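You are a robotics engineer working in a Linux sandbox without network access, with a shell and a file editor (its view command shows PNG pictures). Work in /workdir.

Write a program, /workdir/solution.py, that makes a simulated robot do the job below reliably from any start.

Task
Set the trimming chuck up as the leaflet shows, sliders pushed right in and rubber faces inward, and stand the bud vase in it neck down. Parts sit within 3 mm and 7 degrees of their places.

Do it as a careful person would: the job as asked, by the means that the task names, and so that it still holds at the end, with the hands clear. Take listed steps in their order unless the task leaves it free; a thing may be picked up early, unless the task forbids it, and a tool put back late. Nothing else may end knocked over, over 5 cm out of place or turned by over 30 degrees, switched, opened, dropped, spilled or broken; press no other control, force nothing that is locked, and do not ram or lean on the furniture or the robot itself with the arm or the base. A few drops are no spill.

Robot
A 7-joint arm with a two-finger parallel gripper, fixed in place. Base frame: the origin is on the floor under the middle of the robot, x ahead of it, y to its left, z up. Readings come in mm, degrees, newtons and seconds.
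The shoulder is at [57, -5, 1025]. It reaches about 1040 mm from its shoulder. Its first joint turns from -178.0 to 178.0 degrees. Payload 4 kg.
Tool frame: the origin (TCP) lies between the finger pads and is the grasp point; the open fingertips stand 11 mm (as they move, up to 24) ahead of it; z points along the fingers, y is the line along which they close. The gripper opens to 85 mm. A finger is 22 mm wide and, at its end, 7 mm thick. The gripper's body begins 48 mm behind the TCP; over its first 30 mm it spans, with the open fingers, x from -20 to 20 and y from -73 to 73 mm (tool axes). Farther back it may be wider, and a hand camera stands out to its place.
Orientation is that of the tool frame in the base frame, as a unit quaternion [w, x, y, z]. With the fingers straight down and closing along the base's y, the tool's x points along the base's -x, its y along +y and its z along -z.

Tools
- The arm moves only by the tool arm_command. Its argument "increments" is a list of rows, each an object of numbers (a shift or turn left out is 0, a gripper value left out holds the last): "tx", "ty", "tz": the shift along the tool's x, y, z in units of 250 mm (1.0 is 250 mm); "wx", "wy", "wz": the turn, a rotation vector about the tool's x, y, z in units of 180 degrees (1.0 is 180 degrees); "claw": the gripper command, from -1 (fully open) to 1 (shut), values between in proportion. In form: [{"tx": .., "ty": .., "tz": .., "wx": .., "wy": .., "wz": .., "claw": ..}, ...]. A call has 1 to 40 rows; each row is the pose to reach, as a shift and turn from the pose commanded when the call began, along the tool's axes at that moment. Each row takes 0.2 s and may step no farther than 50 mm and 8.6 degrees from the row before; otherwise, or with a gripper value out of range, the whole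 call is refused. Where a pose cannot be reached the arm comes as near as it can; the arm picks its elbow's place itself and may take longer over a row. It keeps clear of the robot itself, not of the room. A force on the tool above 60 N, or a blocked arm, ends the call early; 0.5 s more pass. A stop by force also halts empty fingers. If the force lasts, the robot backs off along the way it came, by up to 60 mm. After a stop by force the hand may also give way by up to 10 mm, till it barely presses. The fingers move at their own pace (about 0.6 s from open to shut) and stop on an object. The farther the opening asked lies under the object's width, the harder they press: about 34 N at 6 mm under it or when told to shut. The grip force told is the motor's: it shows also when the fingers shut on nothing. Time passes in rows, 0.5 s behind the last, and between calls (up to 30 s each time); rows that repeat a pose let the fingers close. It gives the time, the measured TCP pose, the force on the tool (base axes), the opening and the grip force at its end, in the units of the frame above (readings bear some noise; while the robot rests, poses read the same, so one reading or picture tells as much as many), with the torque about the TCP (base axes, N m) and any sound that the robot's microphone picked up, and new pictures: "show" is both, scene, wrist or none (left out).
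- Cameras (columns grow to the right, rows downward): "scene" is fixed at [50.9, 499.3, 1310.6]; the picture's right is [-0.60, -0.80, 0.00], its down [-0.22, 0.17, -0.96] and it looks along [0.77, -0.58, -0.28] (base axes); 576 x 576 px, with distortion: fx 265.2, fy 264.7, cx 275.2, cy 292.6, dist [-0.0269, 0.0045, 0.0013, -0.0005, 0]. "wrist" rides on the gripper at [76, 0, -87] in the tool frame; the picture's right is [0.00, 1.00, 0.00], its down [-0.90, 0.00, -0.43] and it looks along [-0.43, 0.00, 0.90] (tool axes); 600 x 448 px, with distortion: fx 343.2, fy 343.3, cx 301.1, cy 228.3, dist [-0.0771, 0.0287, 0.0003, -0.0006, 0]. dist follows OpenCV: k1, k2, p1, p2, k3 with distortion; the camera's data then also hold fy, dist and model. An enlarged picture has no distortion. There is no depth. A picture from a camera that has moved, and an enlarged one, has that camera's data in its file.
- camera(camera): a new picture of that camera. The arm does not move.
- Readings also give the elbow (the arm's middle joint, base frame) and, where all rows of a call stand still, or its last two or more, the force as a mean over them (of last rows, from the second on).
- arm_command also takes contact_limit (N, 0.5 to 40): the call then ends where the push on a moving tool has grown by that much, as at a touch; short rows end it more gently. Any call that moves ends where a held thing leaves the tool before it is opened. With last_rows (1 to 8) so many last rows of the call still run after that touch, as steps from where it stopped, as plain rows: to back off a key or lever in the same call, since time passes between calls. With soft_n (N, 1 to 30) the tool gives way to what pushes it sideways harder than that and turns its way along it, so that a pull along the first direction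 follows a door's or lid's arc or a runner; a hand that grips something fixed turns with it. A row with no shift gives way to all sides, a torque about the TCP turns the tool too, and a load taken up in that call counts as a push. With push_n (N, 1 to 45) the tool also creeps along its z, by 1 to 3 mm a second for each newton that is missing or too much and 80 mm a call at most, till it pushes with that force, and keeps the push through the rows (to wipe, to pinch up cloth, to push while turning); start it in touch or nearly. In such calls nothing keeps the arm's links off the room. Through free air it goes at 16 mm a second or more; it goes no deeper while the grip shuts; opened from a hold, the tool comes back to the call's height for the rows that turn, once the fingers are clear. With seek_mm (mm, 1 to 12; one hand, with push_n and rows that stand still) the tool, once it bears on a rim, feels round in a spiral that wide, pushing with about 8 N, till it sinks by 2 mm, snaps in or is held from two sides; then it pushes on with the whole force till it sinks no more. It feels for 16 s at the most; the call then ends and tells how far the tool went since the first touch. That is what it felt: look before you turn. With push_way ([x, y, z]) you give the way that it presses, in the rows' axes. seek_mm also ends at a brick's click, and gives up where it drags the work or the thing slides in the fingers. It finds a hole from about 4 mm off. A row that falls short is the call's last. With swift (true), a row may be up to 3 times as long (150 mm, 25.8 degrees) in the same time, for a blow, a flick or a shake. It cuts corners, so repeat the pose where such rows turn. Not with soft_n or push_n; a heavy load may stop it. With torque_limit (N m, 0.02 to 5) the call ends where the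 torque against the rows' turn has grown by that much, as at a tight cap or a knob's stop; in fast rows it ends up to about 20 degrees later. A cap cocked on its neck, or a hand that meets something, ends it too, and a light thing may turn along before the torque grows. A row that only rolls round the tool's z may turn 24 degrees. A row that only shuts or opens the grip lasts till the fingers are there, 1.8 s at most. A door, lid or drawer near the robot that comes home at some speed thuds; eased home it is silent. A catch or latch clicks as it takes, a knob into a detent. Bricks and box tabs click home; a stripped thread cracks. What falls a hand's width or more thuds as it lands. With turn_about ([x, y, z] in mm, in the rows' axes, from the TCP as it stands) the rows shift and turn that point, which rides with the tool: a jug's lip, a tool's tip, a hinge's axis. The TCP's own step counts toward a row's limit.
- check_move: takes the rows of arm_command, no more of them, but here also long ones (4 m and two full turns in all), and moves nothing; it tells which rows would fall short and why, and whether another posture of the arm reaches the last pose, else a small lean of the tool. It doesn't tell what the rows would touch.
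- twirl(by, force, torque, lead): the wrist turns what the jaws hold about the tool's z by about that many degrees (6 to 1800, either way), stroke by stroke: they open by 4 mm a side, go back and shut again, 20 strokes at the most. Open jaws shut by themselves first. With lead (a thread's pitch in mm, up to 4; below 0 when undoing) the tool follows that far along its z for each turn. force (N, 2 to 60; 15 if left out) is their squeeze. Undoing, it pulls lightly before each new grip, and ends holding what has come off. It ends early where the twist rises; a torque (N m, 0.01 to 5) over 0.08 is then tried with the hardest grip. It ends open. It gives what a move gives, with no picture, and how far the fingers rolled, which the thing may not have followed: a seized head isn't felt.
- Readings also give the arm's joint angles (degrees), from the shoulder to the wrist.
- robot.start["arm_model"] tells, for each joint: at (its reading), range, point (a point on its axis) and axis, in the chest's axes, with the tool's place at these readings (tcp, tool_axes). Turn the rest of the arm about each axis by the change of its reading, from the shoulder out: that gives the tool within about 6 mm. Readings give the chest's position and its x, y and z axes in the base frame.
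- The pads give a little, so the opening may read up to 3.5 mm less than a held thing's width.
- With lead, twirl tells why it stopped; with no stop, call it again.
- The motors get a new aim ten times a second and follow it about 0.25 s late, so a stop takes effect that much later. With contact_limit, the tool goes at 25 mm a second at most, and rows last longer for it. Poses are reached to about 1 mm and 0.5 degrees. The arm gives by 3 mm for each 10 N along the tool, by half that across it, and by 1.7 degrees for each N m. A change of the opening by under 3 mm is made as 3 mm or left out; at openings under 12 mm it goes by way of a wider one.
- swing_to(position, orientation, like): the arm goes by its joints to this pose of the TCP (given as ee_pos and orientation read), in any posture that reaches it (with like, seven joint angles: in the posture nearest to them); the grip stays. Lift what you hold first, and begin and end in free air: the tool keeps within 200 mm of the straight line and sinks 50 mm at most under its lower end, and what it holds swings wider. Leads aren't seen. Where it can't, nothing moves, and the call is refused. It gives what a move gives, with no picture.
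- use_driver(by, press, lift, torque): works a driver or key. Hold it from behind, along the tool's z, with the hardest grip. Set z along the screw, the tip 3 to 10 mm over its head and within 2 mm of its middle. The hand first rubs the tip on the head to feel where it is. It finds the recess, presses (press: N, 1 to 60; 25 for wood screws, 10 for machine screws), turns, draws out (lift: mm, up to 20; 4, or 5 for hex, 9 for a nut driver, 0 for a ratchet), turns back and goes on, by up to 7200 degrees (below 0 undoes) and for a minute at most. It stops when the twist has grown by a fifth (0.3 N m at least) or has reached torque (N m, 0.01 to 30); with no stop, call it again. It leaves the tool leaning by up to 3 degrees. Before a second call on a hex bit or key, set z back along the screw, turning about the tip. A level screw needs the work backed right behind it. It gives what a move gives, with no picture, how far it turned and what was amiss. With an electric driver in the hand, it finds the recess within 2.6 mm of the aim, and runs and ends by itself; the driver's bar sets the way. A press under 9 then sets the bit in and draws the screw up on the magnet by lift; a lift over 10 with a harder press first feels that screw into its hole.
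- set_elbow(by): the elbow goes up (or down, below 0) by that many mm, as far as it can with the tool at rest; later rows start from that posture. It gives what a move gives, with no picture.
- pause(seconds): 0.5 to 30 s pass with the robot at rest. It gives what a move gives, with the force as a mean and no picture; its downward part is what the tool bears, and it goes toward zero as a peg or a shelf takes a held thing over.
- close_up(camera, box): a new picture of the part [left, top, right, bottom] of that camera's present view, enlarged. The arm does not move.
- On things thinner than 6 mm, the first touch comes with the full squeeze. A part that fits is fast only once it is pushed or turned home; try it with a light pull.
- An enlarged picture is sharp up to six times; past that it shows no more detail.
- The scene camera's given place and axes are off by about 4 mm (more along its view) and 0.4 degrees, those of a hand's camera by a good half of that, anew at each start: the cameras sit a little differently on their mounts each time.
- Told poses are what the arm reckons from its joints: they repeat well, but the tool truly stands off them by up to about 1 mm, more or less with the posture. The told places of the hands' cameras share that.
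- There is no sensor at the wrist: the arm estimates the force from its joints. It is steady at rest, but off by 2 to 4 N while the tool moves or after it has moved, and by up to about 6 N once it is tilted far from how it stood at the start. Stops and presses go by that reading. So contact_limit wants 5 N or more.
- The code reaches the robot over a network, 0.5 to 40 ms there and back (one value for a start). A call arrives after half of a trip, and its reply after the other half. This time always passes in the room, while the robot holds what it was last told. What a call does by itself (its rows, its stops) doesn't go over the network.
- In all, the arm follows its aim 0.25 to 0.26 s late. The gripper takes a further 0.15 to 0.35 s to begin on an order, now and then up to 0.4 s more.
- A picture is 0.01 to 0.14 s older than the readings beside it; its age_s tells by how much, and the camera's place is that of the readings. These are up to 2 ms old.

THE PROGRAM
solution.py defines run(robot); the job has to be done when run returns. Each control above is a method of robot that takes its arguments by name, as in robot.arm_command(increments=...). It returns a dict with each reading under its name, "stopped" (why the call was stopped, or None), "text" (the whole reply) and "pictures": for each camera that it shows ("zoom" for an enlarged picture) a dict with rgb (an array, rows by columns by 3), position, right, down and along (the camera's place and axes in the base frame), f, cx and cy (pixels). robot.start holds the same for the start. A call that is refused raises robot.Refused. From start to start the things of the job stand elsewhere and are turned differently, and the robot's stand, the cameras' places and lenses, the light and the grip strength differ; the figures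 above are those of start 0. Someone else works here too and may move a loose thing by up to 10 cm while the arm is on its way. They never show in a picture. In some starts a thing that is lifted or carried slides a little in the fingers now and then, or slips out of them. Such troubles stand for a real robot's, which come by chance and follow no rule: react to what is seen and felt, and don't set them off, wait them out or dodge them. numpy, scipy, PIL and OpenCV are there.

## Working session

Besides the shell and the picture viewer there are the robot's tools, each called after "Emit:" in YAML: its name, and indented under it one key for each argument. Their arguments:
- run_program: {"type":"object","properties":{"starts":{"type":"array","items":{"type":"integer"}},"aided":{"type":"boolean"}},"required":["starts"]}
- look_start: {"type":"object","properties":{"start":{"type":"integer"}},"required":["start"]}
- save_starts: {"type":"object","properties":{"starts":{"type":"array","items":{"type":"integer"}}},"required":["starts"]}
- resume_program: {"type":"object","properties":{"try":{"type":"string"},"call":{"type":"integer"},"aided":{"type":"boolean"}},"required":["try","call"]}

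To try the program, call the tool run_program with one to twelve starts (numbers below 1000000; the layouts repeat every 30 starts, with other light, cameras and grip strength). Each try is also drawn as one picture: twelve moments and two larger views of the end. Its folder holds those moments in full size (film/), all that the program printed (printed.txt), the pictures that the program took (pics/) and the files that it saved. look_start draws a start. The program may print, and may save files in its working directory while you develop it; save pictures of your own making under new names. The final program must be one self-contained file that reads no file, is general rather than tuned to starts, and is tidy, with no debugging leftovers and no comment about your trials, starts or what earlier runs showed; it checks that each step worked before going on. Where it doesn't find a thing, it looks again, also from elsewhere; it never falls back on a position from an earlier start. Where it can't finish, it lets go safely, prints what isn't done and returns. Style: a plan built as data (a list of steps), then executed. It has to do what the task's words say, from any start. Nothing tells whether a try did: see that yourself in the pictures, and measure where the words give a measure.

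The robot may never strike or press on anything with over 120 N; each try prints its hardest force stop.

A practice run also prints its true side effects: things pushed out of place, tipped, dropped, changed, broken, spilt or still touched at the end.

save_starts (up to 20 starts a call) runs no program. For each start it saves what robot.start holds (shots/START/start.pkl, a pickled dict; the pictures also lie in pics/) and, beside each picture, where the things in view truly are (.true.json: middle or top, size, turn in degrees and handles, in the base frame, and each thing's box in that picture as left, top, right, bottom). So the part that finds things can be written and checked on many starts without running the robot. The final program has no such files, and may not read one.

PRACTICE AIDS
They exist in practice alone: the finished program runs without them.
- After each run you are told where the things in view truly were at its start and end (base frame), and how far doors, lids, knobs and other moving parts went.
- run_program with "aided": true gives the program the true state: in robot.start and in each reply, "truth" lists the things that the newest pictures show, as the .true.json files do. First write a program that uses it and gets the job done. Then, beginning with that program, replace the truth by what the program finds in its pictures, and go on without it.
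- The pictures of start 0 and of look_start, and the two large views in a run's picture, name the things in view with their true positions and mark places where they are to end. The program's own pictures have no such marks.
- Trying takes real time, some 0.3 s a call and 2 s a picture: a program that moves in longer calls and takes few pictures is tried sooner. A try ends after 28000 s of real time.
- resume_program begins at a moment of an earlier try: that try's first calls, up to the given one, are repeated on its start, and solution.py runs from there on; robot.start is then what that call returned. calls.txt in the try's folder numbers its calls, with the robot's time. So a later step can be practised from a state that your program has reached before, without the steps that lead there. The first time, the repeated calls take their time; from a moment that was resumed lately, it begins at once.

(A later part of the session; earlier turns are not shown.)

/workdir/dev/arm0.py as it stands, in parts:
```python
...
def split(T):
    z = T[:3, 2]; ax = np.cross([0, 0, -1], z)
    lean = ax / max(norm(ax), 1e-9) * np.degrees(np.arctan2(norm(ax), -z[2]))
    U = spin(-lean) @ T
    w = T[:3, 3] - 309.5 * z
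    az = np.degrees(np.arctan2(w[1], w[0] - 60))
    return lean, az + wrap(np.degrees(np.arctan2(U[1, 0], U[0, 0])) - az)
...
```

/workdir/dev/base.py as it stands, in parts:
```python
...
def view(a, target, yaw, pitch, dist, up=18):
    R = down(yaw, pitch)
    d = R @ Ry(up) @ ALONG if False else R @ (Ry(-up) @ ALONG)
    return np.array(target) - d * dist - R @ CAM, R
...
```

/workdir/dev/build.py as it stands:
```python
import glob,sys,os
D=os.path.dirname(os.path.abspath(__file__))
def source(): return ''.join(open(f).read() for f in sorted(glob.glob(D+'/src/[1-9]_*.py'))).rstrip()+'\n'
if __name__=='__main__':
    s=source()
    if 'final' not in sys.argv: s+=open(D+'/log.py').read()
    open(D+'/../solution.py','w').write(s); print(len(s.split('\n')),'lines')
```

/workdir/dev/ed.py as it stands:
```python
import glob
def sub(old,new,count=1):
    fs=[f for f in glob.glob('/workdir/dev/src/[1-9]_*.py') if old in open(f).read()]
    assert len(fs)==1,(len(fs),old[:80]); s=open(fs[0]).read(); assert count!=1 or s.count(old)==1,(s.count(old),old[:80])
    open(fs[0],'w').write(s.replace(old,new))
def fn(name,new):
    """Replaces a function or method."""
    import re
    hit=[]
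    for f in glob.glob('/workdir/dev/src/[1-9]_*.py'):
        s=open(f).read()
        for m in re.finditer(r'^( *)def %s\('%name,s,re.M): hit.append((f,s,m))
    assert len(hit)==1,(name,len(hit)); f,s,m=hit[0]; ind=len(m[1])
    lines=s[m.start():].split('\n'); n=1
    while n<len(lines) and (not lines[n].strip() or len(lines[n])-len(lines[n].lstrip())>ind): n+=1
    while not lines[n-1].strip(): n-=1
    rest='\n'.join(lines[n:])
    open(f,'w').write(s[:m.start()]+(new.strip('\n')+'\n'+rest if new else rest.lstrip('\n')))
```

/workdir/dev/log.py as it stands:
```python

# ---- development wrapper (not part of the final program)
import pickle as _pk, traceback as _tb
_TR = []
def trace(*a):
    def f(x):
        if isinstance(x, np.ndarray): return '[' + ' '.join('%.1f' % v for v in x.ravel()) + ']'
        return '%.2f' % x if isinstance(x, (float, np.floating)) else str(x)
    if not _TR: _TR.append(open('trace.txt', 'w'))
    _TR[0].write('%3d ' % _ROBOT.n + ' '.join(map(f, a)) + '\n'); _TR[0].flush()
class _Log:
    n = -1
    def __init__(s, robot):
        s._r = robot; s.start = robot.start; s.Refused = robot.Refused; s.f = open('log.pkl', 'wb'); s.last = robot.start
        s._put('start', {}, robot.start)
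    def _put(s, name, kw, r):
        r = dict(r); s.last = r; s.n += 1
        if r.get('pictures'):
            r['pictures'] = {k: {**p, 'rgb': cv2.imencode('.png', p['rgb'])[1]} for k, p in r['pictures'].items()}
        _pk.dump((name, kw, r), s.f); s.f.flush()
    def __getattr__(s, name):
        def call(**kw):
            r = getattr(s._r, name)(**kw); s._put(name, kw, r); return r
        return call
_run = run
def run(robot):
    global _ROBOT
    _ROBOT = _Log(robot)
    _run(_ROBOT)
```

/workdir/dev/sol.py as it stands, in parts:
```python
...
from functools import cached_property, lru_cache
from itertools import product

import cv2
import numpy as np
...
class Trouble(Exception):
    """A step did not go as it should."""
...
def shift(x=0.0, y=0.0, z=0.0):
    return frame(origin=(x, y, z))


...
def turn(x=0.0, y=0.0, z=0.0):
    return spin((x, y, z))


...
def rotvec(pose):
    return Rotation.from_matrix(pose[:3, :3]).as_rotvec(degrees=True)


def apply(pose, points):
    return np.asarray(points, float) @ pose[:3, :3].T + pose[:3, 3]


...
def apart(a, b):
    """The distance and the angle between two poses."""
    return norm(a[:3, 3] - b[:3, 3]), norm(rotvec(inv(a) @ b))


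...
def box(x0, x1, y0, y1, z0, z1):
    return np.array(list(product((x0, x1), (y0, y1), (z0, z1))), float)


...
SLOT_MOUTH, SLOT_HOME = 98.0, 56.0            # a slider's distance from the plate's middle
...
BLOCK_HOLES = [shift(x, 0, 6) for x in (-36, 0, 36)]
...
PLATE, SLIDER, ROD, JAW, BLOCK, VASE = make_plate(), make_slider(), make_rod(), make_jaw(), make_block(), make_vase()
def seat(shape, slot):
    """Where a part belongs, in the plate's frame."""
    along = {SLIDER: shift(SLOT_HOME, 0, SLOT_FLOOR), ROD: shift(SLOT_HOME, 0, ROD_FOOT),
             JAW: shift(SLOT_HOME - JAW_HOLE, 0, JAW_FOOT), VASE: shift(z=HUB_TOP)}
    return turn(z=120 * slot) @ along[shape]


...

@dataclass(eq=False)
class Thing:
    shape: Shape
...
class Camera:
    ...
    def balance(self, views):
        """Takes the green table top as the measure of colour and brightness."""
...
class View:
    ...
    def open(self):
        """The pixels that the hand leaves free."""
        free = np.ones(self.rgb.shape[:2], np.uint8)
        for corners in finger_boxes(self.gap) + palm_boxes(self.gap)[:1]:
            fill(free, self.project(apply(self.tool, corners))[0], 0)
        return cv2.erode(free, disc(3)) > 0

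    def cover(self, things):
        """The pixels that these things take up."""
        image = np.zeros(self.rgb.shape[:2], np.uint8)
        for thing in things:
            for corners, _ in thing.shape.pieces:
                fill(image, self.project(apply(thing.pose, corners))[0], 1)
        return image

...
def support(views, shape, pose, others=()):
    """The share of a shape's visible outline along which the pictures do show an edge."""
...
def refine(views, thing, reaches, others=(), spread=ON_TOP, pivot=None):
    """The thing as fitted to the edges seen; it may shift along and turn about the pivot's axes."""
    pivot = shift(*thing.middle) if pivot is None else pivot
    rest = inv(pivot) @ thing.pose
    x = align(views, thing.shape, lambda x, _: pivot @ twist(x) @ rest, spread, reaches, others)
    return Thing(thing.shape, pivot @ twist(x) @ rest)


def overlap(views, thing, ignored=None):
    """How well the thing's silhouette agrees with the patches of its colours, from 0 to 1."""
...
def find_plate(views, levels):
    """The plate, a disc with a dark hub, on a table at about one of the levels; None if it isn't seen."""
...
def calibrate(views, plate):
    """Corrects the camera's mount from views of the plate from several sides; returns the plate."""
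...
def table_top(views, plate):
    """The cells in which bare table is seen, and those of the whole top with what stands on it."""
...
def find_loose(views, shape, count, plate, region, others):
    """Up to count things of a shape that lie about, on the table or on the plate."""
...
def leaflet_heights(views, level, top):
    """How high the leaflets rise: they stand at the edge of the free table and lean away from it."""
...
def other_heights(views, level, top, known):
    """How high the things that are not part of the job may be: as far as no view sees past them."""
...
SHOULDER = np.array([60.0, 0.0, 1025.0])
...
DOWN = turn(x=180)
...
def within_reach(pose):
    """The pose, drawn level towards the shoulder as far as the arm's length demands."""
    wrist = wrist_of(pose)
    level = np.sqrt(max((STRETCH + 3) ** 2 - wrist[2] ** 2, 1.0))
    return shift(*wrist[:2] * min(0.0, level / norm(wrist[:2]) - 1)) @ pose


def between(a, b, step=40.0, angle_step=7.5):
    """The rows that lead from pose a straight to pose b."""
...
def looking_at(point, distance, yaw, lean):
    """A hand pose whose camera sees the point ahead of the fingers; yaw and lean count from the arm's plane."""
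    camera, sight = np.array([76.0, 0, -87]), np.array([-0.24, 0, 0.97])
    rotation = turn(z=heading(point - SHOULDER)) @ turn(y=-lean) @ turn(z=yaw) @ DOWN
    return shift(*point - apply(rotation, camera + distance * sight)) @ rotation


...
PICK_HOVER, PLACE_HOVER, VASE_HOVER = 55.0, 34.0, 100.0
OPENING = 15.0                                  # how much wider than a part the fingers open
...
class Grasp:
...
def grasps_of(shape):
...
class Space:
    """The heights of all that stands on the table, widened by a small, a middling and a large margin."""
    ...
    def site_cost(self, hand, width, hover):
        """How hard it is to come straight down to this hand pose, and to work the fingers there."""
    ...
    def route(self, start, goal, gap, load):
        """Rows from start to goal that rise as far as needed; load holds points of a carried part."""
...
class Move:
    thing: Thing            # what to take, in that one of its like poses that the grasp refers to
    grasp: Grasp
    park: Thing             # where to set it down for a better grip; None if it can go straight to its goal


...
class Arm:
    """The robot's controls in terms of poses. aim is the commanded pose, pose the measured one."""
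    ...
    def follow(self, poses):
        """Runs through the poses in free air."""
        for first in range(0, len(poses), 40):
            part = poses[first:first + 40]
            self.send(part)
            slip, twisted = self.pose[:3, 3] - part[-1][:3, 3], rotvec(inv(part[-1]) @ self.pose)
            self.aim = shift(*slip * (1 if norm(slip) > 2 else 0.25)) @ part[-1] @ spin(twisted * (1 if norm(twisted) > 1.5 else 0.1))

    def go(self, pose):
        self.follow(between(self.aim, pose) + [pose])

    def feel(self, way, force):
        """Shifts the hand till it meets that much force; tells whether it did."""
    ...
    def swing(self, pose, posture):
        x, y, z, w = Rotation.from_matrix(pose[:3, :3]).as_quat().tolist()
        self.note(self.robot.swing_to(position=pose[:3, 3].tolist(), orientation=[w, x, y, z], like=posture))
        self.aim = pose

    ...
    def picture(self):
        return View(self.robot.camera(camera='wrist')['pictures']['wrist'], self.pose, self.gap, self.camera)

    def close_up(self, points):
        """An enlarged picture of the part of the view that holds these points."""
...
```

```bash
cd /workdir/dev; python3 - <<'EOF'
from ed import *
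sub('''    park: Thing             # where to set it down for a better grip; None if it can go straight to its goal''',
'''    parks: list             # where to set it down for a better grip; empty if it can go straight to its goal''')
sub('''@dataclass(eq=False)
class Move:''','''def askew(thing, grasp, angle):
    """The grasp, turned about the vertical so that it takes the thing across its corners."""
    pose = inv(thing.pose) @ shift(*thing.middle) @ turn(z=angle) @ shift(*-thing.middle) @ thing.pose @ grasp.pose
    width = np.ptp(apply(inv(pose), thing.shape.corners)[:, 1])
    return Grasp(pose, round(width), grasp.cost + abs(angle) / 20)


@dataclass(eq=False)
class Move:''')
sub("from itertools import product\n","from itertools import product\nfrom typing import Callable, NamedTuple\n")
EOF
cat > src/8_job.py <<'EOF'
# ------------------------------------------------------------------------------------------ job

SURVEY_HEIGHT = 1120.0
ELBOW_UP = [0, 20, 0, 70, 0, 90, 0]
# Bearing, distance and pitch of the hand for pictures of the whole bench.
SURVEY = [(-14, 470, 20), (-14, 540, 35), (12, 540, 35), (12, 470, 20), (38, 470, 20), (38, 540, 35)]
WIDER_SURVEY = [(62, 540, 35), (62, 470, 20), (25, 600, 42), (0, 600, 42), (0, 420, 8), (-38, 470, 20), (-38, 540, 35)]
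# Yaw and lean of the hand for pictures of one thing.
PLATE_VIEWS, BLOCK_VIEWS = [(0, 35), (90, 0), (0, -15), (-90, 0)], [(0, 30)]
NUDGES = [(0, 0), (0, 0), (0, 0.9), (0, -0.9), (1.4, 0), (-1.4, 0), (0, 1.8), (0, -1.8)]
PARTS = {SLIDER: 3, ROD: 3, JAW: 3, VASE: 1}
CHUCK = np.vstack([PLATE.corners, box(-60, 60, -60, 60, 0, 115)])


class Job:
    """What is known of the bench, and the actions on it."""

    def __init__(self, robot):
        self.arm = Arm(robot)
        self.plate = self.block = self.ground = self.bare = None
        self.loose = []         # parts that lie about
        self.fitted = {}        # (shape, slot): pose on the plate, in the plate's frame
        self.held = None        # the part in the fingers, with its pose in the tool frame
        self.width = 0          # and its width there

    # what is where

    @property
    def level(self):
        return self.plate.pose[2, 3]

    def on_plate(self, shape, pose):
        return Thing(shape, self.plate.pose @ pose)

    def assembly(self):
        return [self.on_plate(shape, pose) for (shape, _), pose in self.fitted.items()]

    def things(self, without=None):
        known = [self.plate] + [self.block] * (self.block is not None) + self.assembly() + self.loose
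        return [t for t in known if without is None or t.shape is not without.shape or norm(t.middle - without.middle) > 1]

    def space(self, without=None):
        return Space(self.ground, self.things(without))

    def carried(self):
        return Thing(self.held.shape, self.arm.pose @ self.held.pose)

    def in_place(self, shape, slot):
        if (shape, slot) not in self.fitted:
            return False
        pose, goal = self.fitted[shape, slot], seat(shape, slot)
        return (norm(apply(pose, shape.middle) - apply(goal, shape.middle)) < (2.2 if shape is SLIDER else 4.5)
                and min(apart(pose @ like, goal)[1] for like in shape.likes) < 10)

    def place_for(self, shape, slot):
        """Where to lower a part: into its slot's mouth, or onto what is already there."""
        if shape is SLIDER:
            return seat(SLIDER, slot) @ shift(SLOT_MOUTH - SLOT_HOME)
        if shape is VASE:
            return seat(VASE, slot)
        under, top = (SLIDER, (0, 0, 36)) if shape is ROD else (ROD, (0, 0, 70))
        off = apply(self.fitted[under, slot], top) - apply(seat(under, slot), top)
        return shift(*off[:2]) @ seat(shape, slot)

    # moving

    def travel(self, goal):
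        if self.ground is None:
            return self.arm.follow([within_reach(pose) for pose in between(self.arm.aim, goal) + [goal]])
        load = np.zeros((0, 3))
        if self.held:
            load = apply(self.held.pose, np.vstack([self.held.shape.corners, self.held.shape.points[::4]]))
        self.arm.follow(self.space().route(self.arm.aim, goal, self.arm.gap, load))
        self.check_hold()

    def rise(self, height):
        self.arm.follow([within_reach(pose) for pose in between(self.arm.aim, shift(z=height) @ self.arm.aim, 30)])

    def check_hold(self):
        if self.held and self.arm.gap < self.width - 4:
            raise Trouble(f'the {self.held.shape.name} is no longer in the fingers')

    # looking

    def sweep(self, stations):
        views = []
        for bearing, distance, pitch in stations:
            self.travel(turn(z=bearing) @ shift(distance, 0, SURVEY_HEIGHT) @ DOWN @ turn(y=pitch))
            views.append(self.arm.picture())
        return views

    def views_of(self, points, stations):
        """Enlarged pictures of these points from several sides."""
        views, middle, space = [], (points.min(0) + points.max(0)) / 2, self.space()
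        for yaw, lean in stations:
            leans = sorted(range(-20, 60, 5), key=lambda other: abs(other - lean))
            poses = (looking_at(middle, 330, yaw, other) for other in leans)
            pose = next((pose for pose in poses if space.site_cost(pose, 70, 0) < np.inf), None)
            if pose is not None:
                self.travel(pose)
                views.append(self.arm.close_up(points))
        return views

    def map_obstacles(self, views):
        """Notes the heights of what is not part of the job; gives the region where parts may lie."""
        self.bare, top = table_top(views, self.plate)
        leaflets = leaflet_heights(views, self.level, top)
        others = other_heights(views, self.level, top, self.things())
        self.ground = np.float32(self.level) + np.where(leaflets > 0, leaflets, others)
        return top & (leaflets == 0)

    def survey(self):
        """Finds the plate, what is on it, the loose parts and the obstacles."""
        known = self.plate
        self.arm.grip(85)
        views = self.sweep(SURVEY)
        if known is None:
            self.arm.camera.balance(views)
        levels = range(660, 821, 10) if known is None else [self.level]
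        plate = find_plate(views, levels)
        if plate is None:
            views += self.sweep(WIDER_SURVEY)
            plate = find_plate(views, levels)
        if plate is None:
            raise Trouble('the chuck plate is not in sight')
        outward = (plate.middle - SHOULDER if known is None else known.pose[:3, 0])
        self.plate = Thing(PLATE, max((plate.pose @ like for like in PLATE.likes), key=lambda pose: pose[:3, 0] @ outward))
        self.map_obstacles(views)
        close = self.views_of(apply(self.plate.pose, CHUCK), PLATE_VIEWS)
        if known is None:
            self.plate = calibrate(views + close, self.plate)
        self.inspect(close)
        if not self.gather(views):
            views += self.sweep(WIDER_SURVEY)
            self.gather(views)
        self.map_obstacles(views)
        trace('survey', self.level, *self.things())

    def gather(self, views):
        """Finds the loose parts; tells whether all that are needed were found."""
        self.loose, self.block = [], None
        region = self.map_obstacles(views)
        missing = {shape: count - sum(key[0] is shape for key in self.fitted) for shape, count in PARTS.items()}
        self.block = next(iter(find_loose(views, BLOCK, 1, self.plate, region, self.things())), None)
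        if self.block and missing[ROD]:
            close = self.views_of(apply(self.block.pose, box(-65, 65, -30, 30, 0, 80)), BLOCK_VIEWS) or views
            self.block = refine(close, self.block, (3, 1.5))
            rods = [Thing(ROD, self.block.pose @ hole) for hole in BLOCK_HOLES]
            trace('rods', np.array([10 * support(close, ROD, rod.pose, [self.block]) for rod in rods]))
            self.loose = [rod for rod in rods if support(close, ROD, rod.pose, [self.block]) > 0.45]
        for shape in (SLIDER, JAW, VASE, ROD):
            missing[shape] -= sum(thing.shape is shape for thing in self.loose)
            found = find_loose(views, shape, missing[shape], self.plate, region, self.things())
            self.loose += found
            missing[shape] -= len(found)
        return max(missing.values()) <= 0

    def measure(self, views, shape, pose):
        """Fits a part that should stand at a pose on the plate; gives a score and where it does stand."""
        spread = {SLIDER: (3, 0.5, 0.3, 0.2, 0.3, 1), ROD: (0.3, 0.3, 0.3, 0.7, 0.7, 1), JAW: (2, 2, 1, 1.5, 3, 3),
                  VASE: (3, 3, 1, 2, 2, 0.01)}[shape]
        thing, others = self.on_plate(shape, pose), [self.plate] + self.assembly()
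        thing = refine(views, thing, (3, 1.5, 1), others, spread, thing.pose)
        score = support(views, shape, thing.pose, others)
        if shape is not ROD:
            score = (score + 2 * overlap(views, thing, [view.cover(others[1:]) > 0 for view in views])) / 3
        return score, inv(self.plate.pose) @ thing.pose

    def inspect(self, views):
        """Finds out, from the top down, which parts are on the plate."""
        self.plate, self.fitted = refine(views, self.plate, (4, 2, 1), self.assembly()), {}
        for shape, slot in [(VASE, 0)] + list(product((JAW, ROD, SLIDER), range(3))):
            pose = seat(shape, slot)
            if shape is SLIDER:
                pose = max((pose @ shift(x) for x in range(0, 56, 3)), key=lambda p: overlap(views, self.on_plate(shape, p)))
            score, pose = self.measure(views, shape, pose)
            trace('inspect', shape.name, slot, score, apply(inv(seat(shape, slot)) @ pose, shape.middle) - shape.middle, rotvec(inv(seat(shape, slot)) @ pose)) if score > 0.35 else 0
            if score > 0.55:
                self.fitted[shape, slot] = pose
            elif (JAW, slot) in self.fitted:
                self.fitted[shape, slot] = seat(shape, slot)

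    def look_again(self, thing):
        """A close look at a part before it is taken; gives it as it lies now."""
        shape, others = thing.shape, [o for o in self.things(thing) if norm(o.middle - thing.middle) < 150]
        in_block = shape is ROD and self.block is not None and thing.upright and norm(thing.middle - self.block.middle) < 60
        around = apply(self.block.pose, BLOCK.corners) if in_block else thing.middle + box(*(-1, 1) * 3) * (shape.radius * 0.6 + 8)
        views = [self.arm.close_up(np.vstack([around, apply(thing.pose, shape.corners)]))]
        if in_block:
            block = refine(views, self.block, (5, 3, 1.5, 1), [o for o in self.loose if o.shape is ROD])
            thing = Thing(ROD, block.pose @ inv(self.block.pose) @ thing.pose)
            thing = refine(views, thing, (1, 0.7), [block], (0.3, 0.3, 0.01, 0.01, 0.01, 0.5))
            score = min(support(views, ROD, thing.pose, [block]), overlap(views, block))
        else:
            thing = refine(views, thing, (4, 2, 1, 0.7), others, (5, 5, 0.3, 0.05, 0.05, 10))
            score = support(views, shape, thing.pose, others)
            if shape is not ROD:
                score = (score + 2 * overlap(views, thing, [views[0].cover([o for o in others if o.shape is shape]) > 0])) / 3
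        trace('look', score, thing)
        if score < 0.6:
            raise Trouble(f'the {shape.name} is not where it was seen')
        return thing

    def look_at_hold(self):
        """Finds how the part sits in the fingers now."""
        shape, tool, start = self.held.shape, self.arm.pose, self.carried()
        views = [self.arm.close_up(np.vstack([apply(shift(z=down) @ start.pose, shape.corners) for down in (3, -8)]))]

        def score(thing):
            edges = support(views, shape, thing.pose)
            return edges if shape is ROD else (edges + overlap(views, thing)) / 2

        pivot = tool @ shift(z=12)
        steady = refine(views, start, (2, 1, 0.7), (), (1.5, 1.5, 0.4, 0.3, 0.3, 0.3), pivot)
        slid = [Thing(shape, shift(z=-down) @ pivot @ turn(y=tilt) @ inv(pivot) @ start.pose)
                for down, tilt in product((0, 4, 8), (0, -9, 9))]
        slid = max((refine(views, guess, (3, 1.5, 0.7), (), (6, 1.5, 6, 0.3, 10, 0.3), pivot) for guess in slid), key=score)
        best = steady if score(steady) > score(slid) - 0.15 else slid
        trace('hold', t is best and '*' or ' ', score(t), (t.middle - start.middle) @ tool[:3, :3], rotvec(inv(tool) @ t.pose @ inv(self.held.pose)), t) if 0 else [trace('hold', t is best and '*' or ' ', score(t), (t.middle - start.middle) @ tool[:3, :3], rotvec(inv(tool) @ t.pose @ inv(self.held.pose)), t) for t in (steady, slid)]
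        if score(best) < 0.5:
            raise Trouble(f'the {shape.name} does not sit well in the fingers')
        self.held = Thing(shape, inv(tool) @ best.pose)

    def look_at_plate(self):
        """Measures the plate from where the hand is; gives the picture."""
        others = self.assembly() + ([self.carried()] if self.held else [])
        views = [self.arm.close_up(apply(self.plate.pose, CHUCK))]
        plate = refine(views, self.plate, (4, 2, 1), others, (5, 5, 0.3, 0.01, 0.01, 3))
        score = support(views, PLATE, plate.pose, others)
        trace('plate', score, plate.middle - self.plate.middle, rotvec(inv(self.plate.pose) @ plate.pose)[2])
        if score < 0.5:
            raise Trouble('the plate is not where it was seen')
        self.plate = plate
        return views

    def confirm(self, shape, slot):
        """Checks that the part just let go is in its place."""
        score, pose = self.measure(self.look_at_plate(), shape, seat(shape, slot))
        self.fitted[shape, slot] = pose
        trace('confirm', slot, score, apply(inv(seat(shape, slot)) @ pose, shape.middle) - shape.middle, rotvec(inv(seat(shape, slot)) @ pose), self.on_plate(shape, pose))
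        if score < 0.5 or not self.in_place(shape, slot):
            raise Trouble(f'the {shape.name} is not seen in its place')

    # choosing

    def parking(self, shape):
        return self.space().parking(shape, self.bare, self.level, self.plate.middle)

    def placing_costs(self, goal, grasps):
        space = self.space()
        costs = space.sites(goal, grasps, VASE_HOVER if goal.shape is VASE else PLACE_HOVER)[0]
        if goal.shape is SLIDER:
            home = Thing(SLIDER, goal.pose @ shift(SLOT_HOME - SLOT_MOUTH))
            costs = np.maximum(costs, space.sites(home, grasps, PLACE_HOVER)[0])
        return costs

    def choose(self, goal):
        """The best way to bring one of the loose parts to the goal, if need be by way of the table."""
        shape, space = goal.shape, self.space()
        grasps, parts = grasps_of(shape), [thing for thing in self.loose if thing.shape is shape]
        if not parts:
            raise Trouble(f'no loose {shape.name} is in sight')
        own = np.array([grasp.cost for grasp in grasps])
        picks = [self.space(part).sites(part, grasps, PICK_HOVER) for part in parts]
        taking = np.array([costs for costs, _ in picks]) + own
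        direct = onward = self.placing_costs(goal, grasps)
        parks, parking = [], np.zeros((0, len(grasps)))
        if (taking + direct).min() > 6:
            parks = self.parking(shape)
            sites = np.array([space.sites(park, grasps, PICK_HOVER)[0] for park in parks])
            for _ in range(3):
                parking = sites + (sites + own + onward).min(1, keepdims=True) + 2
                onward = np.minimum(direct, parking.min(0))
        if (taking + onward).min() == np.inf:
            return self.way_out(parts, parks)
        part, grasp = np.unravel_index((taking + onward).argmin(), taking.shape)
        parks = [parks[parking[:, grasp].argmin()]] if onward[grasp] < direct[grasp] else []
        trace('choose', parts[part].middle, 'cost', taking[part, grasp], onward[grasp], 'width', grasps[grasp].width, 'lean', np.degrees(np.arccos(np.clip(-grasps[grasp].pose[2, 2], -1, 1))), *[p.middle for p in parks])
        return Move(Thing(shape, picks[part][1][grasp]), grasps[grasp], parks)

    def way_out(self, parts, parks):
        """A way to bring a hemmed-in part into the open."""
        best = np.inf, None
        for part in parts:
            space = self.space(part)
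            for grasp in (askew(part, *pair) for pair in product(grasps_of(part.shape), (-40, -20, 20, 40))):
                cost = grasp.cost + space.site_cost(part.pose @ grasp.pose, grasp.width, PICK_HOVER)
                if cost < best[0]:
                    best = cost, Move(part, grasp, parks)
        if best[1] is None:
            raise Trouble(f'no {parts[0].shape.name} can be reached')
        trace('way out', best[0], best[1].grasp.width, best[1].grasp.cost)
        return best[1]

    def pose_for(self, goals, hover):
        """Of the goals for the held part, and their like poses, the one that suits the hand best."""
        space, grip = self.space(), inv(self.held.pose)
        options = [(goal.pose @ like, 2.0 * (not goal.upright)) for goal in goals for like in goal.shape.likes]
        costs = [cost + space.site_cost(pose @ grip, self.width, hover) + 0.002 * apart(pose @ grip, self.arm.aim)[1]
                 for pose, cost in options]
        if min(costs) == np.inf:
            raise Trouble(f'the {self.held.shape.name} cannot be set down with this grip')
        return options[np.argmin(costs)][0]

    # handling

    def take(self, thing, grasp):
        """Grips a part, after a close look at it."""
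        arm, shape = self.arm, thing.shape
        arm.grip(grasp.width + OPENING)
        self.travel(shift(z=PICK_HOVER) @ thing.pose @ grasp.pose)
        hand = self.look_again(thing).pose @ grasp.pose
        arm.go(shift(z=PICK_HOVER - 10) @ hand)
        for _ in range(2):
            if arm.aim[2, 3] > hand[2, 3] + 1:
                arm.feel((0, 0, hand[2, 3] - arm.aim[2, 3]), 7)
        if arm.aim[2, 3] > hand[2, 3] + 1:
            raise Trouble(f'the fingers met something on their way to the {shape.name}')
        arm.grip(0)
        trace('gripped', arm.gap, arm.pose[:3, 3] - hand[:3, 3])
        if not shape.holds[0][1] - 3.5 < arm.gap < grasp.width + 3.5:
            raise Trouble(f'the fingers missed the {shape.name}')
        self.loose = [other for other in self.loose if other in self.things(thing)]
        slip = (hand[:3, 3] - arm.pose[:3, 3]) @ hand[:3, :3] * (1, 0, 1)
        self.held, self.width = Thing(shape, shift(*slip) @ inv(grasp.pose)), round(arm.gap)
        trace('ref', arm.close_up(np.vstack([apply(shift(z=down) @ self.carried().pose, shape.corners) for down in (3, -8)])) and '', self.carried())

    def lower(self, pose):
        """Lowers the held part to a pose, till it bears; tells whether it got there."""
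        hand = pose @ inv(self.held.pose)
        self.arm.go(shift(z=self.arm.aim[2, 3] - hand[2, 3] - 4) @ hand)
        touched = self.arm.feel((0, 0, hand[2, 3] - 14 - self.arm.aim[2, 3]), 7)
        self.check_hold()
        trace('lowered', touched, self.arm.pose[:3, 3] - hand[:3, 3])
        return touched and abs(self.arm.pose[2, 3] - hand[2, 3]) < 7

    def let_go(self):
        self.arm.grip(self.width + OPENING)
        self.held = None
        self.rise(PICK_HOVER)

    def set_aside(self, parks):
        """Sets the held part down on the table."""
        shape, pose = self.held.shape, self.pose_for(parks, PICK_HOVER)
        self.travel(shift(z=PLACE_HOVER) @ pose @ inv(self.held.pose))
        if not self.arm.feel((0, 0, -PLACE_HOVER - 20), 7):
            raise Trouble(f'the {shape.name} does not bear on the table')
        self.loose.append(Thing(shape, pose))
        self.let_go()

    def fetch(self, shape, place):
        """Takes a part so that it can go to a place on the plate."""
        for _ in range(4):
            move = self.choose(self.on_plate(shape, place))
            self.take(move.thing, move.grasp)
            self.rise(PICK_HOVER)
            self.check_hold()
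            if not move.parks:
                return
            self.set_aside(move.parks)
        raise Trouble(f'no good grip on the {shape.name} was found')

    def insert(self, place):
        """Lowers the held part to a place on the plate, looking anew whenever it sticks."""
        shape = self.held.shape
        hover = shift(z=VASE_HOVER if shape is VASE else PLACE_HOVER)
        like = inv(self.plate.pose @ place) @ self.pose_for([self.on_plate(shape, place)], hover[2, 3])
        self.travel(hover @ self.plate.pose @ place @ like @ inv(self.held.pose))
        for nudge in NUDGES:
            for _ in range(3):
                self.look_at_plate()
                self.look_at_hold()
                above = hover @ self.plate.pose @ place @ like @ inv(self.held.pose)
                if max(apart(above, self.arm.aim)) < 5:
                    break
                self.arm.go(above)
            if self.lower(self.plate.pose @ place @ shift(*nudge) @ like):
                return
            self.rise(above[2, 3] - self.arm.aim[2, 3])
        raise Trouble(f'the {shape.name} does not go into its place')

    def push_home(self, slot):
        """Pushes the held slider along its slot till it meets the hub."""
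        home = self.plate.pose @ seat(SLIDER, slot)

        def way_left():
            return apply(inv(home), self.carried().middle)[0]

        for sideways, up in ((0, 1.0), (0.7, 0.5), (-1.4, 0.5), (0.7, -1.5)):
            self.arm.go(shift(*home[:3, :3] @ (0, sideways, up)) @ self.arm.aim)
            self.arm.feel(home[:3, 0] * -(way_left() + 5), 8)
            trace('pushed', way_left())
            if way_left() < 1.5:
                break
            self.arm.go(shift(*home[:3, 0] * 3) @ self.arm.aim)
        strained = (self.arm.pose[:3, 3] - self.arm.aim[:3, 3]) @ home[:3, 0]
        self.arm.go(shift(*home[:3, 0] * 0.8 * strained) @ self.arm.aim)

    def free_hand(self):
        """Sets down what is still held, and lifts the hand clear."""
        if self.held and self.arm.gap > self.width - 4:
            self.rise(PICK_HOVER)
            self.set_aside(self.parking(self.held.shape))
        elif self.plate is None:
            self.rise(SURVEY_HEIGHT - self.arm.aim[2, 3])
            self.arm.swing(shift(480, 0, SURVEY_HEIGHT) @ DOWN, ELBOW_UP)
        else:
            self.held = None
            if self.arm.gap > 3:
                self.arm.grip(self.arm.gap + 8)
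            self.rise(np.clip(SURVEY_HEIGHT - self.arm.aim[2, 3], 0, PICK_HOVER))

    # the steps

    def slide_in(self, shape, slot):
        """Lowers a slider into its slot's mouth and pushes it right in."""
        if (shape, slot) in self.fitted:
            slider, grasps = self.on_plate(shape, self.fitted.pop((shape, slot))), grasps_of(shape)
            costs, poses = self.space().sites(slider, grasps, PICK_HOVER)
            costs += self.space().sites(self.on_plate(shape, seat(shape, slot)), grasps, PICK_HOVER)[0]
            if costs.min() == np.inf:
                raise Trouble('the slider cannot be reached in its slot')
            self.loose.append(slider)
            best = (costs + [grasp.cost for grasp in grasps]).argmin()
            self.take(Thing(shape, poses[best]), grasps[best])
        else:
            self.fetch(shape, self.place_for(shape, slot))
            self.insert(self.place_for(shape, slot))
        self.push_home(slot)
        self.let_go()

    def set_on(self, shape, slot):
        """Lowers a part into its place from above; one that sits there badly is taken off first."""
        if (shape, slot) in self.fitted:
            self.loose.append(self.on_plate(shape, self.fitted.pop((shape, slot))))
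        self.fetch(shape, self.place_for(shape, slot))
        self.insert(self.place_for(shape, slot))
        self.let_go()


# ----------------------------------------------------------------------------------------- plan

class Step(NamedTuple):
    words: str
    action: Callable
    part: Shape
    slot: int


PLAN = [
    *(Step(f'push slider {slot + 1} right in', Job.slide_in, SLIDER, slot) for slot in range(3)),
    *(Step(f'stand a rod in slider {slot + 1}', Job.set_on, ROD, slot) for slot in range(3)),
    *(Step(f'put a jaw on rod {slot + 1}, rubber face inward', Job.set_on, JAW, slot) for slot in range(3)),
    Step('stand the vase neck down between the jaws', Job.set_on, VASE, 0),
]
ROUNDS = 4          # each trouble starts a new round, with a new look at the whole bench


def pending(job):
    return [step for step in PLAN if not job.in_place(step.part, step.slot)]


def work(job):
    """Looks at the bench, does the steps that are open, checking each, and looks at the result."""
    job.free_hand()
    job.survey()
    for step in pending(job):
        trace('STEP', step.words)
        step.action(job, step.part, step.slot)
        job.confirm(step.part, step.slot)
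    job.arm.grip(85)
    job.inspect(job.views_of(apply(job.plate.pose, CHUCK), PLATE_VIEWS))
    if pending(job):
        raise Trouble('not all parts are seen in their places')


def run(robot):
    job = Job(robot)
    for _ in range(ROUNDS):
        try:
            work(job)
            print('Done: the chuck is set up and the vase stands in it.')
            return
        except (Trouble, robot.Refused) as trouble:
            print(f'Trouble: {trouble}.')
            trace('TROUBLE', trouble)
    try:
        job.free_hand()
    except (Trouble, robot.Refused) as trouble:
        print(f'The hand could not be freed: {trouble}.')
    print('Not done:', '; '.join(step.words for step in pending(job)))
EOF
python3 - <<'EOF'
s=open('/workdir/dev/log.py').read()
s=s.replace("""    def f(x):
""","""    def f(x):
        if isinstance(x, Thing):
            name = {PLATE: 'chuck plate', SLIDER: 'chuck slider', ROD: 'square rod', JAW: 'chuck jaw', BLOCK: 'rod block', VASE: 'upturned bud vase'}[x.shape]
            T = [o for o in _ROBOT.truth if o['name'] == name]
            tilt = np.degrees(np.arccos(min(1, abs(x.pose[2, 2]))))
            if not T: return '%s@%s' % (name.split()[-1], f(x.middle))
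            o = min(T, key=lambda o: norm(o['centre'] - x.middle))
            return '%s-true%s t%.0f/%.0f' % (name.split()[-1], f(x.middle - o['centre']), tilt, o['tilt'])
""")
s=s.replace("r = dict(r); s.last = r; s.n += 1","r = dict(r); s.last = r; s.n += 1\n        if r.get('truth') or not s.n: s.truth = r.get('truth') or []")
open('/workdir/dev/log.py','w').write(s)
s=open('/workdir/dev/build.py').read()
s=s.replace("    if 'final' not in sys.argv: s+=open(D+'/log.py').read()\n","    if 'final' not in sys.argv: s+=open(D+'/log.py').read()\n    else: s=''.join(l for l in s.splitlines(True) if not l.strip().startswith('trace('))\n")
open('/workdir/dev/build.py','w').write(s)
EOF
cd ..; python3 dev/build.py; python3 -c "import solution"
```

```text
1489 lines
```

Emit:
run_program:
  starts: [0,1,2,3]
  aided: true

```text
start 0: the program ran to its end; ended at 281 s after 203 calls; force stops 0; side effects: none; picture: runs/016_start0/film.png
truly, at the start (base frame, mm): chuck plate middle [720.0, 105.0, 753.0], turned -90.0 degrees; chuck slider middle [649.0, 336.0, 758.0], turned 144.0 degrees; square rod middle [578.0, -98.0, 781.0], turned -80.0 degrees; chuck jaw middle [571.0, 279.0, 754.0], turned 166.0 degrees; chuck slider middle [627.0, 279.0, 758.0], turned -1.0 degrees; square rod middle [585.0, -134.0, 781.0], turned -80.0 degrees; chuck jaw middle [727.0, 342.0, 754.0], turned 91.0 degrees; chuck slider middle [800.0, 269.0, 758.0], turned 52.0 degrees; square rod middle [591.0, -169.0, 781.0], turned -80.0 degrees; chuck jaw middle [556.0, 94.0, 754.0], turned -78.0 degrees; upturned bud vase middle [731.0, -120.0, 793.0], turned -54.0 degrees; red thumb nut middle [660.0, -365.0, 876.0], turned -90.0 degrees; rod block middle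 [585.0, -134.0, 752.0], turned -80.0 degrees; brush bridge middle [660.0, -450.0, 853.0], turned -90.0 degrees; new screen middle [660.0, -450.0, 827.0], turned -90.0 degrees; red thumb nut middle [660.0, -535.0, 876.0], turned -90.0 degrees
truly, at the end (base frame, mm): chuck plate middle [720.0, 105.0, 753.0], turned -90.0 degrees; chuck slider middle [748.0, 154.0, 770.0], turned -120.0 degrees; chuck jaw middle [672.0, 105.0, 836.0], turned 180.0 degrees; chuck slider middle [664.0, 105.0, 770.0], turned 0.0 degrees; square rod middle [664.0, 105.0, 803.0], turned 0.0 degrees; chuck jaw middle [744.0, 66.0, 835.0], turned -60.0 degrees; chuck slider middle [749.0, 56.0, 770.0], turned -60.0 degrees; square rod middle [748.0, 153.0, 803.0], turned -30.0 degrees; chuck jaw middle [743.0, 146.0, 836.0], turned 60.0 degrees; upturned bud vase middle [719.0, 106.0, 820.0], turned -109.0 degrees; bisque collar middle [696.0, -73.0, 755.0], turned -85.0 degrees; leaflet middle [971.0, 56.0, 873.0], turned -87.0 degrees; rod block middle [584.0, -134.0, 752.0], turned -79.0 degrees
Done: the chuck is set up and the vase stands in it.

start 1: the program ran to its end; ended at 226 s after 140 calls; force stops 0; side effects: none; picture: runs/016_start1/film.png
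truly, at the start (base frame, mm): chuck plate middle [534.0, 78.0, 753.0], turned -87.0 degrees; chuck slider middle [489.0, 317.0, 758.0], turned -157.0 degrees; square rod middle [493.0, -149.0, 781.0], turned -118.0 degrees; chuck jaw middle [421.0, 285.0, 754.0], turned -131.0 degrees; chuck slider middle [620.0, 257.0, 758.0], turned -144.0 degrees; square rod middle [476.0, -181.0, 781.0], turned -118.0 degrees; chuck jaw middle [547.0, 267.0, 754.0], turned 105.0 degrees; chuck slider middle [680.0, 236.0, 758.0], turned 175.0 degrees; square rod middle [459.0, -212.0, 781.0], turned -118.0 degrees; chuck jaw middle [720.0, 322.0, 754.0], turned -56.0 degrees; upturned bud vase middle [675.0, -153.0, 793.0], turned 56.0 degrees; bisque collar middle [595.0, -140.0, 755.0], turned -90.0 degrees; rod block middle [476.0, -181.0, 752.0], turned -118.0 degrees; leaflet middle [825.0, 55.0, 873.0], turned -90.0 degrees; torn screen middle [600.0, -320.0, 760.0], turned -90.0 degrees
truly, at the end (base frame, mm): chuck plate middle [534.0, 78.0, 753.0], turned -87.0 degrees; chuck slider middle [560.0, 130.0, 770.0], turned -117.0 degrees; square rod middle [493.0, -149.0, 781.0], turned -118.0 degrees; chuck jaw middle [421.0, 285.0, 754.0], turned -131.0 degrees; chuck slider middle [620.0, 257.0, 758.0], turned -144.0 degrees; square rod middle [476.0, -181.0, 781.0], turned -118.0 degrees; chuck jaw middle [547.0, 267.0, 754.0], turned 105.0 degrees; chuck slider middle [680.0, 236.0, 758.0], turned 175.0 degrees; square rod middle [459.0, -212.0, 781.0], turned -118.0 degrees; chuck jaw middle [720.0, 322.0, 754.0], turned -56.0 degrees; upturned bud vase middle [675.0, -153.0, 793.0], turned 56.0 degrees; leaflet middle [825.0, 55.0, 873.0], turned -90.0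 degrees; bisque collar middle [595.0, -140.0, 755.0], turned -90.0 degrees; rod block middle [476.0, -181.0, 752.0], turned -118.0 degrees
Trouble: the slider is not seen in its place.
Trouble: the slider is not where it was seen.
Trouble: the slider is not where it was seen.
Trouble: the slider is not where it was seen.
Not done: push slider 1 right in; push slider 2 right in; push slider 3 right in; stand a rod in slider 1; stand a rod in slider 2; stand a rod in slider 3; put a jaw on rod 1, rubber face inward; put a jaw on rod 2, rubber face inward; put a jaw on rod 3, rubber face inward; stand the vase neck down between the jaws

start 2: the program ran to its end; ended at 277 s after 209 calls; force stops 0; side effects: none; picture: runs/016_start2/film.png
truly, at the start (base frame, mm): chuck plate middle [676.0, 156.0, 753.0], turned -89.0 degrees; chuck slider middle [700.0, 417.0, 758.0], turned 10.0 degrees; square rod middle [520.0, -10.0, 781.0], turned -119.0 degrees; chuck jaw middle [601.0, 376.0, 754.0], turned 163.0 degrees; chuck slider middle [666.0, 309.0, 758.0], turned -93.0 degrees; square rod middle [503.0, -42.0, 781.0], turned -119.0 degrees; chuck jaw middle [477.0, 415.0, 754.0], turned -173.0 degrees; chuck slider middle [782.0, 389.0, 758.0], turned 28.0 degrees; square rod middle [485.0, -73.0, 781.0], turned -119.0 degrees; chuck jaw middle [747.0, 331.0, 754.0], turned -32.0 degrees; upturned bud vase middle [699.0, -70.0, 793.0], turned 68.0 degrees; rod block middle [503.0, -42.0, 752.0], turned -119.0 degrees; bisque collar middle [643.0, -53.0, 755.0], turned -65.0 degrees
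truly, at the end (base frame, mm): chuck plate middle [676.0, 156.0, 753.0], turned -89.0 degrees; chuck slider middle [620.0, 155.0, 770.0], turned 1.0 degrees; chuck jaw middle [699.0, 197.0, 836.0], turned 61.0 degrees; chuck slider middle [703.0, 205.0, 770.0], turned -119.0 degrees; square rod middle [620.0, 156.0, 803.0], turned -89.0 degrees; chuck jaw middle [629.0, 156.0, 836.0], turned -179.0 degrees; chuck slider middle [706.0, 108.0, 770.0], turned -58.0 degrees; square rod middle [703.0, 205.0, 803.0], turned -119.0 degrees; chuck jaw middle [701.0, 116.0, 836.0], turned -59.0 degrees; upturned bud vase middle [675.0, 156.0, 820.0], turned 74.0 degrees; leaflet middle [928.0, 164.0, 873.0], turned -89.0 degrees; bisque collar middle [643.0, -53.0, 755.0], turned -65.0 degrees; rod block middle [502.0, -42.0, 752.0], turned -119.0 degrees
Done: the chuck is set up and the vase stands in it.

start 3: the program ran to its end; ended at 262 s after 203 calls; force stops 0; side effects: none; picture: runs/016_start3/film.png
truly, at the start (base frame, mm): chuck plate middle [620.0, 155.0, 753.0], turned -90.0 degrees; chuck slider middle [572.0, 392.0, 758.0], turned -143.0 degrees; square rod middle [487.0, -37.0, 781.0], turned -103.0 degrees; chuck jaw middle [429.0, 232.0, 754.0], turned 18.0 degrees; chuck slider middle [548.0, 319.0, 758.0], turned 55.0 degrees; square rod middle [479.0, -72.0, 781.0], turned -103.0 degrees; chuck jaw middle [479.0, 360.0, 754.0], turned -127.0 degrees; chuck slider middle [638.0, 326.0, 758.0], turned 32.0 degrees; square rod middle [471.0, -107.0, 781.0], turned -103.0 degrees; chuck jaw middle [719.0, 350.0, 754.0], turned 35.0 degrees; upturned bud vase middle [769.0, -79.0, 793.0], turned -8.0 degrees; rod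 block middle [479.0, -72.0, 752.0], turned -103.0 degrees
truly, at the end (base frame, mm): chuck plate middle [620.0, 155.0, 753.0], turned -90.0 degrees; chuck slider middle [649.0, 204.0, 770.0], turned -120.0 degrees; chuck jaw middle [644.0, 195.0, 836.0], turned 60.0 degrees; chuck slider middle [563.0, 156.0, 770.0], turned 0.0 degrees; square rod middle [563.0, 156.0, 803.0], turned -90.0 degrees; chuck jaw middle [572.0, 156.0, 836.0], turned 180.0 degrees; chuck slider middle [648.0, 106.0, 770.0], turned -60.0 degrees; chuck jaw middle [643.0, 114.0, 836.0], turned -60.0 degrees; upturned bud vase middle [619.0, 154.0, 820.0], turned -58.0 degrees; leaflet middle [860.0, 216.0, 873.0], turned -91.0 degrees; bisque collar middle [645.0, -40.0, 755.0], turned -90.0 degrees; rod block middle [478.0, -71.0, 752.0], turned -103.0 degrees
Done: the chuck is set up and the vase stands in it.
```

```bash
cd /workdir; grep -v -E ' plate | ref | choose | gripped|hold   ' runs/016_start0/trace.txt | cut -c1-150 | tail -62; echo; cut -c1-170 runs/016_start1/trace.txt | grep -v survey
```

```text
 28 look 0.87 slider-true[-0.1 -0.2 0.6] t0/0
 36 hold * 0.88 [-0.5 1.2 -0.5] [-0.1 0.3 0.1] slider-true[1.0 -0.4 1.1] t0/1
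 38 lowered True [-0.2 0.1 -0.0]
 40 pushed 0.00
 44 confirm 0 0.74 [0.2 0.6 0.1] [-0.1 0.0 0.4] slider-true[0.2 -0.6 0.6] t0/0
 44 STEP push slider 2 right in
 47 look 0.75 slider-true[1.3 -0.3 0.5] t0/0
 55 hold * 0.88 [-0.8 0.5 -0.3] [-0.2 0.1 0.1] slider-true[0.5 -0.8 1.1] t0/0
 57 lowered True [-0.1 0.1 0.5]
 59 pushed 0.54
 63 confirm 1 0.66 [0.6 0.6 0.1] [0.0 -0.0 -1.1] slider-true[-0.0 -1.1 -0.1] t0/0
 63 STEP push slider 3 right in
 66 look 0.79 slider-true[1.5 -0.2 0.5] t0/0
 74 hold * 0.81 [-0.1 0.1 -0.3] [-0.0 0.0 0.0] slider-true[0.1 0.7 1.4] t0/0
 76 lowered True [0.3 -0.1 1.6]
 78 pushed 1.21
 82 confirm 2 0.64 [0.5 0.5 0.0] [-0.0 -0.1 0.2] slider-true[0.5 0.1 -0.1] t0/0
 82 STEP stand a rod in slider 1
 85 look 0.91 rod-true[0.6 -0.1 0.4] t0/0
 93 hold * 0.93 [0.0 0.1 0.0] [-0.1 0.2 -0.0] rod-true[0.3 0.3 0.6] t0/0
 95 lowered True [0.2 -0.3 1.3]
 98 confirm 0 0.83 [0.1 0.1 0.0] [-0.2 0.0 -0.1] rod-true[0.3 0.1 -0.7] t0/0
 98 STEP stand a rod in slider 2
101 look 0.93 rod-true[-0.1 0.3 0.4] t0/0
109 hold * 0.98 [-0.3 0.6 -0.0] [0.1 0.1 0.0] rod-true[0.2 -0.5 0.7] t0/0
111 lowered True [0.0 0.2 0.6]
114 confirm 1 0.88 [0.2 0.2 -0.0] [-0.0 0.3 -0.3] rod-true[0.6 -0.9 0.1] t0/0
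114 STEP stand a rod in slider 3
117 look 0.96 rod-true[0.2 -0.6 0.4] t0/0
125 hold * 0.92 [-0.5 0.2 -0.1] [-0.1 0.2 -0.0] rod-true[-0.1 -0.1 0.6] t0/0
127 lowered True [0.0 0.2 0.4]
130 confirm 2 0.83 [0.1 0.7 -0.0] [-0.6 0.1 1.1] rod-true[0.4 0.6 0.3] t1/0
130 STEP put a jaw on rod 1, rubber face inward
133 look 0.94 jaw-true[0.7 0.6 0.5] t0/0
141 hold * 0.96 [0.1 1.4 0.0] [0.1 0.0 -0.1] jaw-true[1.3 -0.2 0.6] t0/1
143 lowered True [0.4 -0.7 -0.4]
146 confirm 0 0.90 [-0.9 0.3 0.1] [0.4 -3.5 -0.5] jaw-true[1.2 -0.6 0.7] t4/4
146 STEP put a jaw on rod 2, rubber face inward
149 look 0.93 jaw-true[0.2 0.2 0.6] t0/0
157 hold * 0.94 [-0.2 0.4 -0.0] [-0.0 0.1 -0.0] jaw-true[-0.5 -1.0 0.4] t0/0
159 lowered True [0.9 -0.0 0.2]
162 confirm 1 0.88 [-0.9 0.4 0.1] [-0.2 -4.8 0.3] jaw-true[0.7 -0.7 0.2] t5/4
162 STEP put a jaw on rod 3, rubber face inward
165 look 0.96 jaw-true[1.2 0.3 0.6] t0/0
173 hold * 0.95 [0.6 0.1 -0.2] [-0.0 -0.1 0.0] jaw-true[0.1 0.3 1.7] t0/0
175 lowered True [0.8 -0.2 1.5]
178 confirm 2 0.72 [0.6 -0.5 0.6] [-3.0 -4.3 -0.0] jaw-true[0.5 -2.8 1.4] t5/6
178 STEP stand the vase neck down between the jaws
181 look 0.89 vase-true[0.5 -0.2 0.7] t0/0
189 hold * 0.58 [0.4 0.4 -0.3] [0.3 -0.0 0.1] vase-true[0.5 -0.9 1.6] t0/1
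191 lowered True [0.5 -0.1 2.0]
194 confirm 0 0.94 [-0.1 0.7 4.1] [0.5 0.3 -0.0] vase-true[1.3 -0.6 3.4] t1/0
203 inspect vase 0 0.86 [0.4 0.8 2.7] [-0.9 -0.5 -0.0]
203 inspect jaw 0 0.92 [-0.9 0.6 1.3] [-0.9 -3.0 -0.3]
203 inspect jaw 1 0.89 [0.1 0.2 1.4] [0.7 -3.2 -0.1]
203 inspect jaw 2 0.89 [-1.9 0.8 1.3] [1.0 -5.4 -0.3]
203 inspect rod 0 0.56 [-0.4 0.2 -0.0] [-0.4 -0.2 0.3]
203 inspect rod 1 0.55 [-0.2 1.0 0.1] [-0.6 -0.2 0.2]
203 inspect rod 2 0.55 [-0.3 0.9 0.0] [-0.6 -0.4 -0.2]
203 inspect slider 0 0.51 [-0.3 0.6 0.4] [0.1 0.1 -1.2]
203 inspect slider 1 0.55 [0.1 0.3 -0.0] [0.0 -0.1 -0.9]
203 inspect slider 2 0.54 [1.2 -0.3 -0.0] [0.1 -0.2 -0.8]

 25 rods [9.9 9.9 9.6]
 25 STEP push slider 1 right in
 25 choose [489.2 317.5 758.1] cost 0.00 0.00 width 20 lean 0.00
 28 look 0.88 slider-true[0.2 0.1 0.3] t0/0
 31 gripped 20.00 [0.3 0.5 0.0]
 32 ref  slider-true[0.0 0.5 0.3] t0/0
 35 plate 0.70 [-1.1 -1.7 0.4] 0.04
 36 hold * 0.80 [0.2 -0.4 -0.5] [0.1 0.0 -0.1] slider-true[-0.5 -0.3 0.5] t0/0
 36 hold   0.80 [0.6 -0.4 -1.2] [0.1 -0.2 -0.1] slider-true[-0.3 0.1 1.2] t0/0
 38 lowered True [-0.0 0.2 0.3]
 40 pushed 1.93
 43 pushed 1.80
 46 pushed 1.67
 49 pushed 1.55
 54 plate 0.70 [0.7 0.8 -0.6] 0.19
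 54 confirm 0 0.50 [2.8 0.2 0.1] [0.0 -0.1 0.5] slider-true[0.2 0.5 0.2] t0/0
 54 TROUBLE the slider is not seen in its place
 77 inspect slider 0 0.67 [2.4 0.3 0.6] [0.1 -0.3 0.5]
 79 rods [9.7 9.9 9.6]
 79 STEP push slider 1 right in
 82 look 0.59 slider-true[-0.1 0.6 0.8] t0/0
 82 TROUBLE the slider is not where it was seen
105 inspect slider 0 0.67 [2.2 0.2 0.8] [0.1 -0.2 0.4]
107 rods [9.8 9.9 9.5]
107 STEP push slider 1 right in
110 look 0.58 slider-true[-0.2 0.6 1.0] t0/0
110 TROUBLE the slider is not where it was seen
133 inspect slider 0 0.66 [2.4 0.2 0.7] [0.0 -0.4 0.5]
135 rods [9.6 9.9 9.7]
135 STEP push slider 1 right in
138 look 0.58 slider-true[-0.2 0.5 0.9] t0/0
138 TROUBLE the slider is not where it was seen
```

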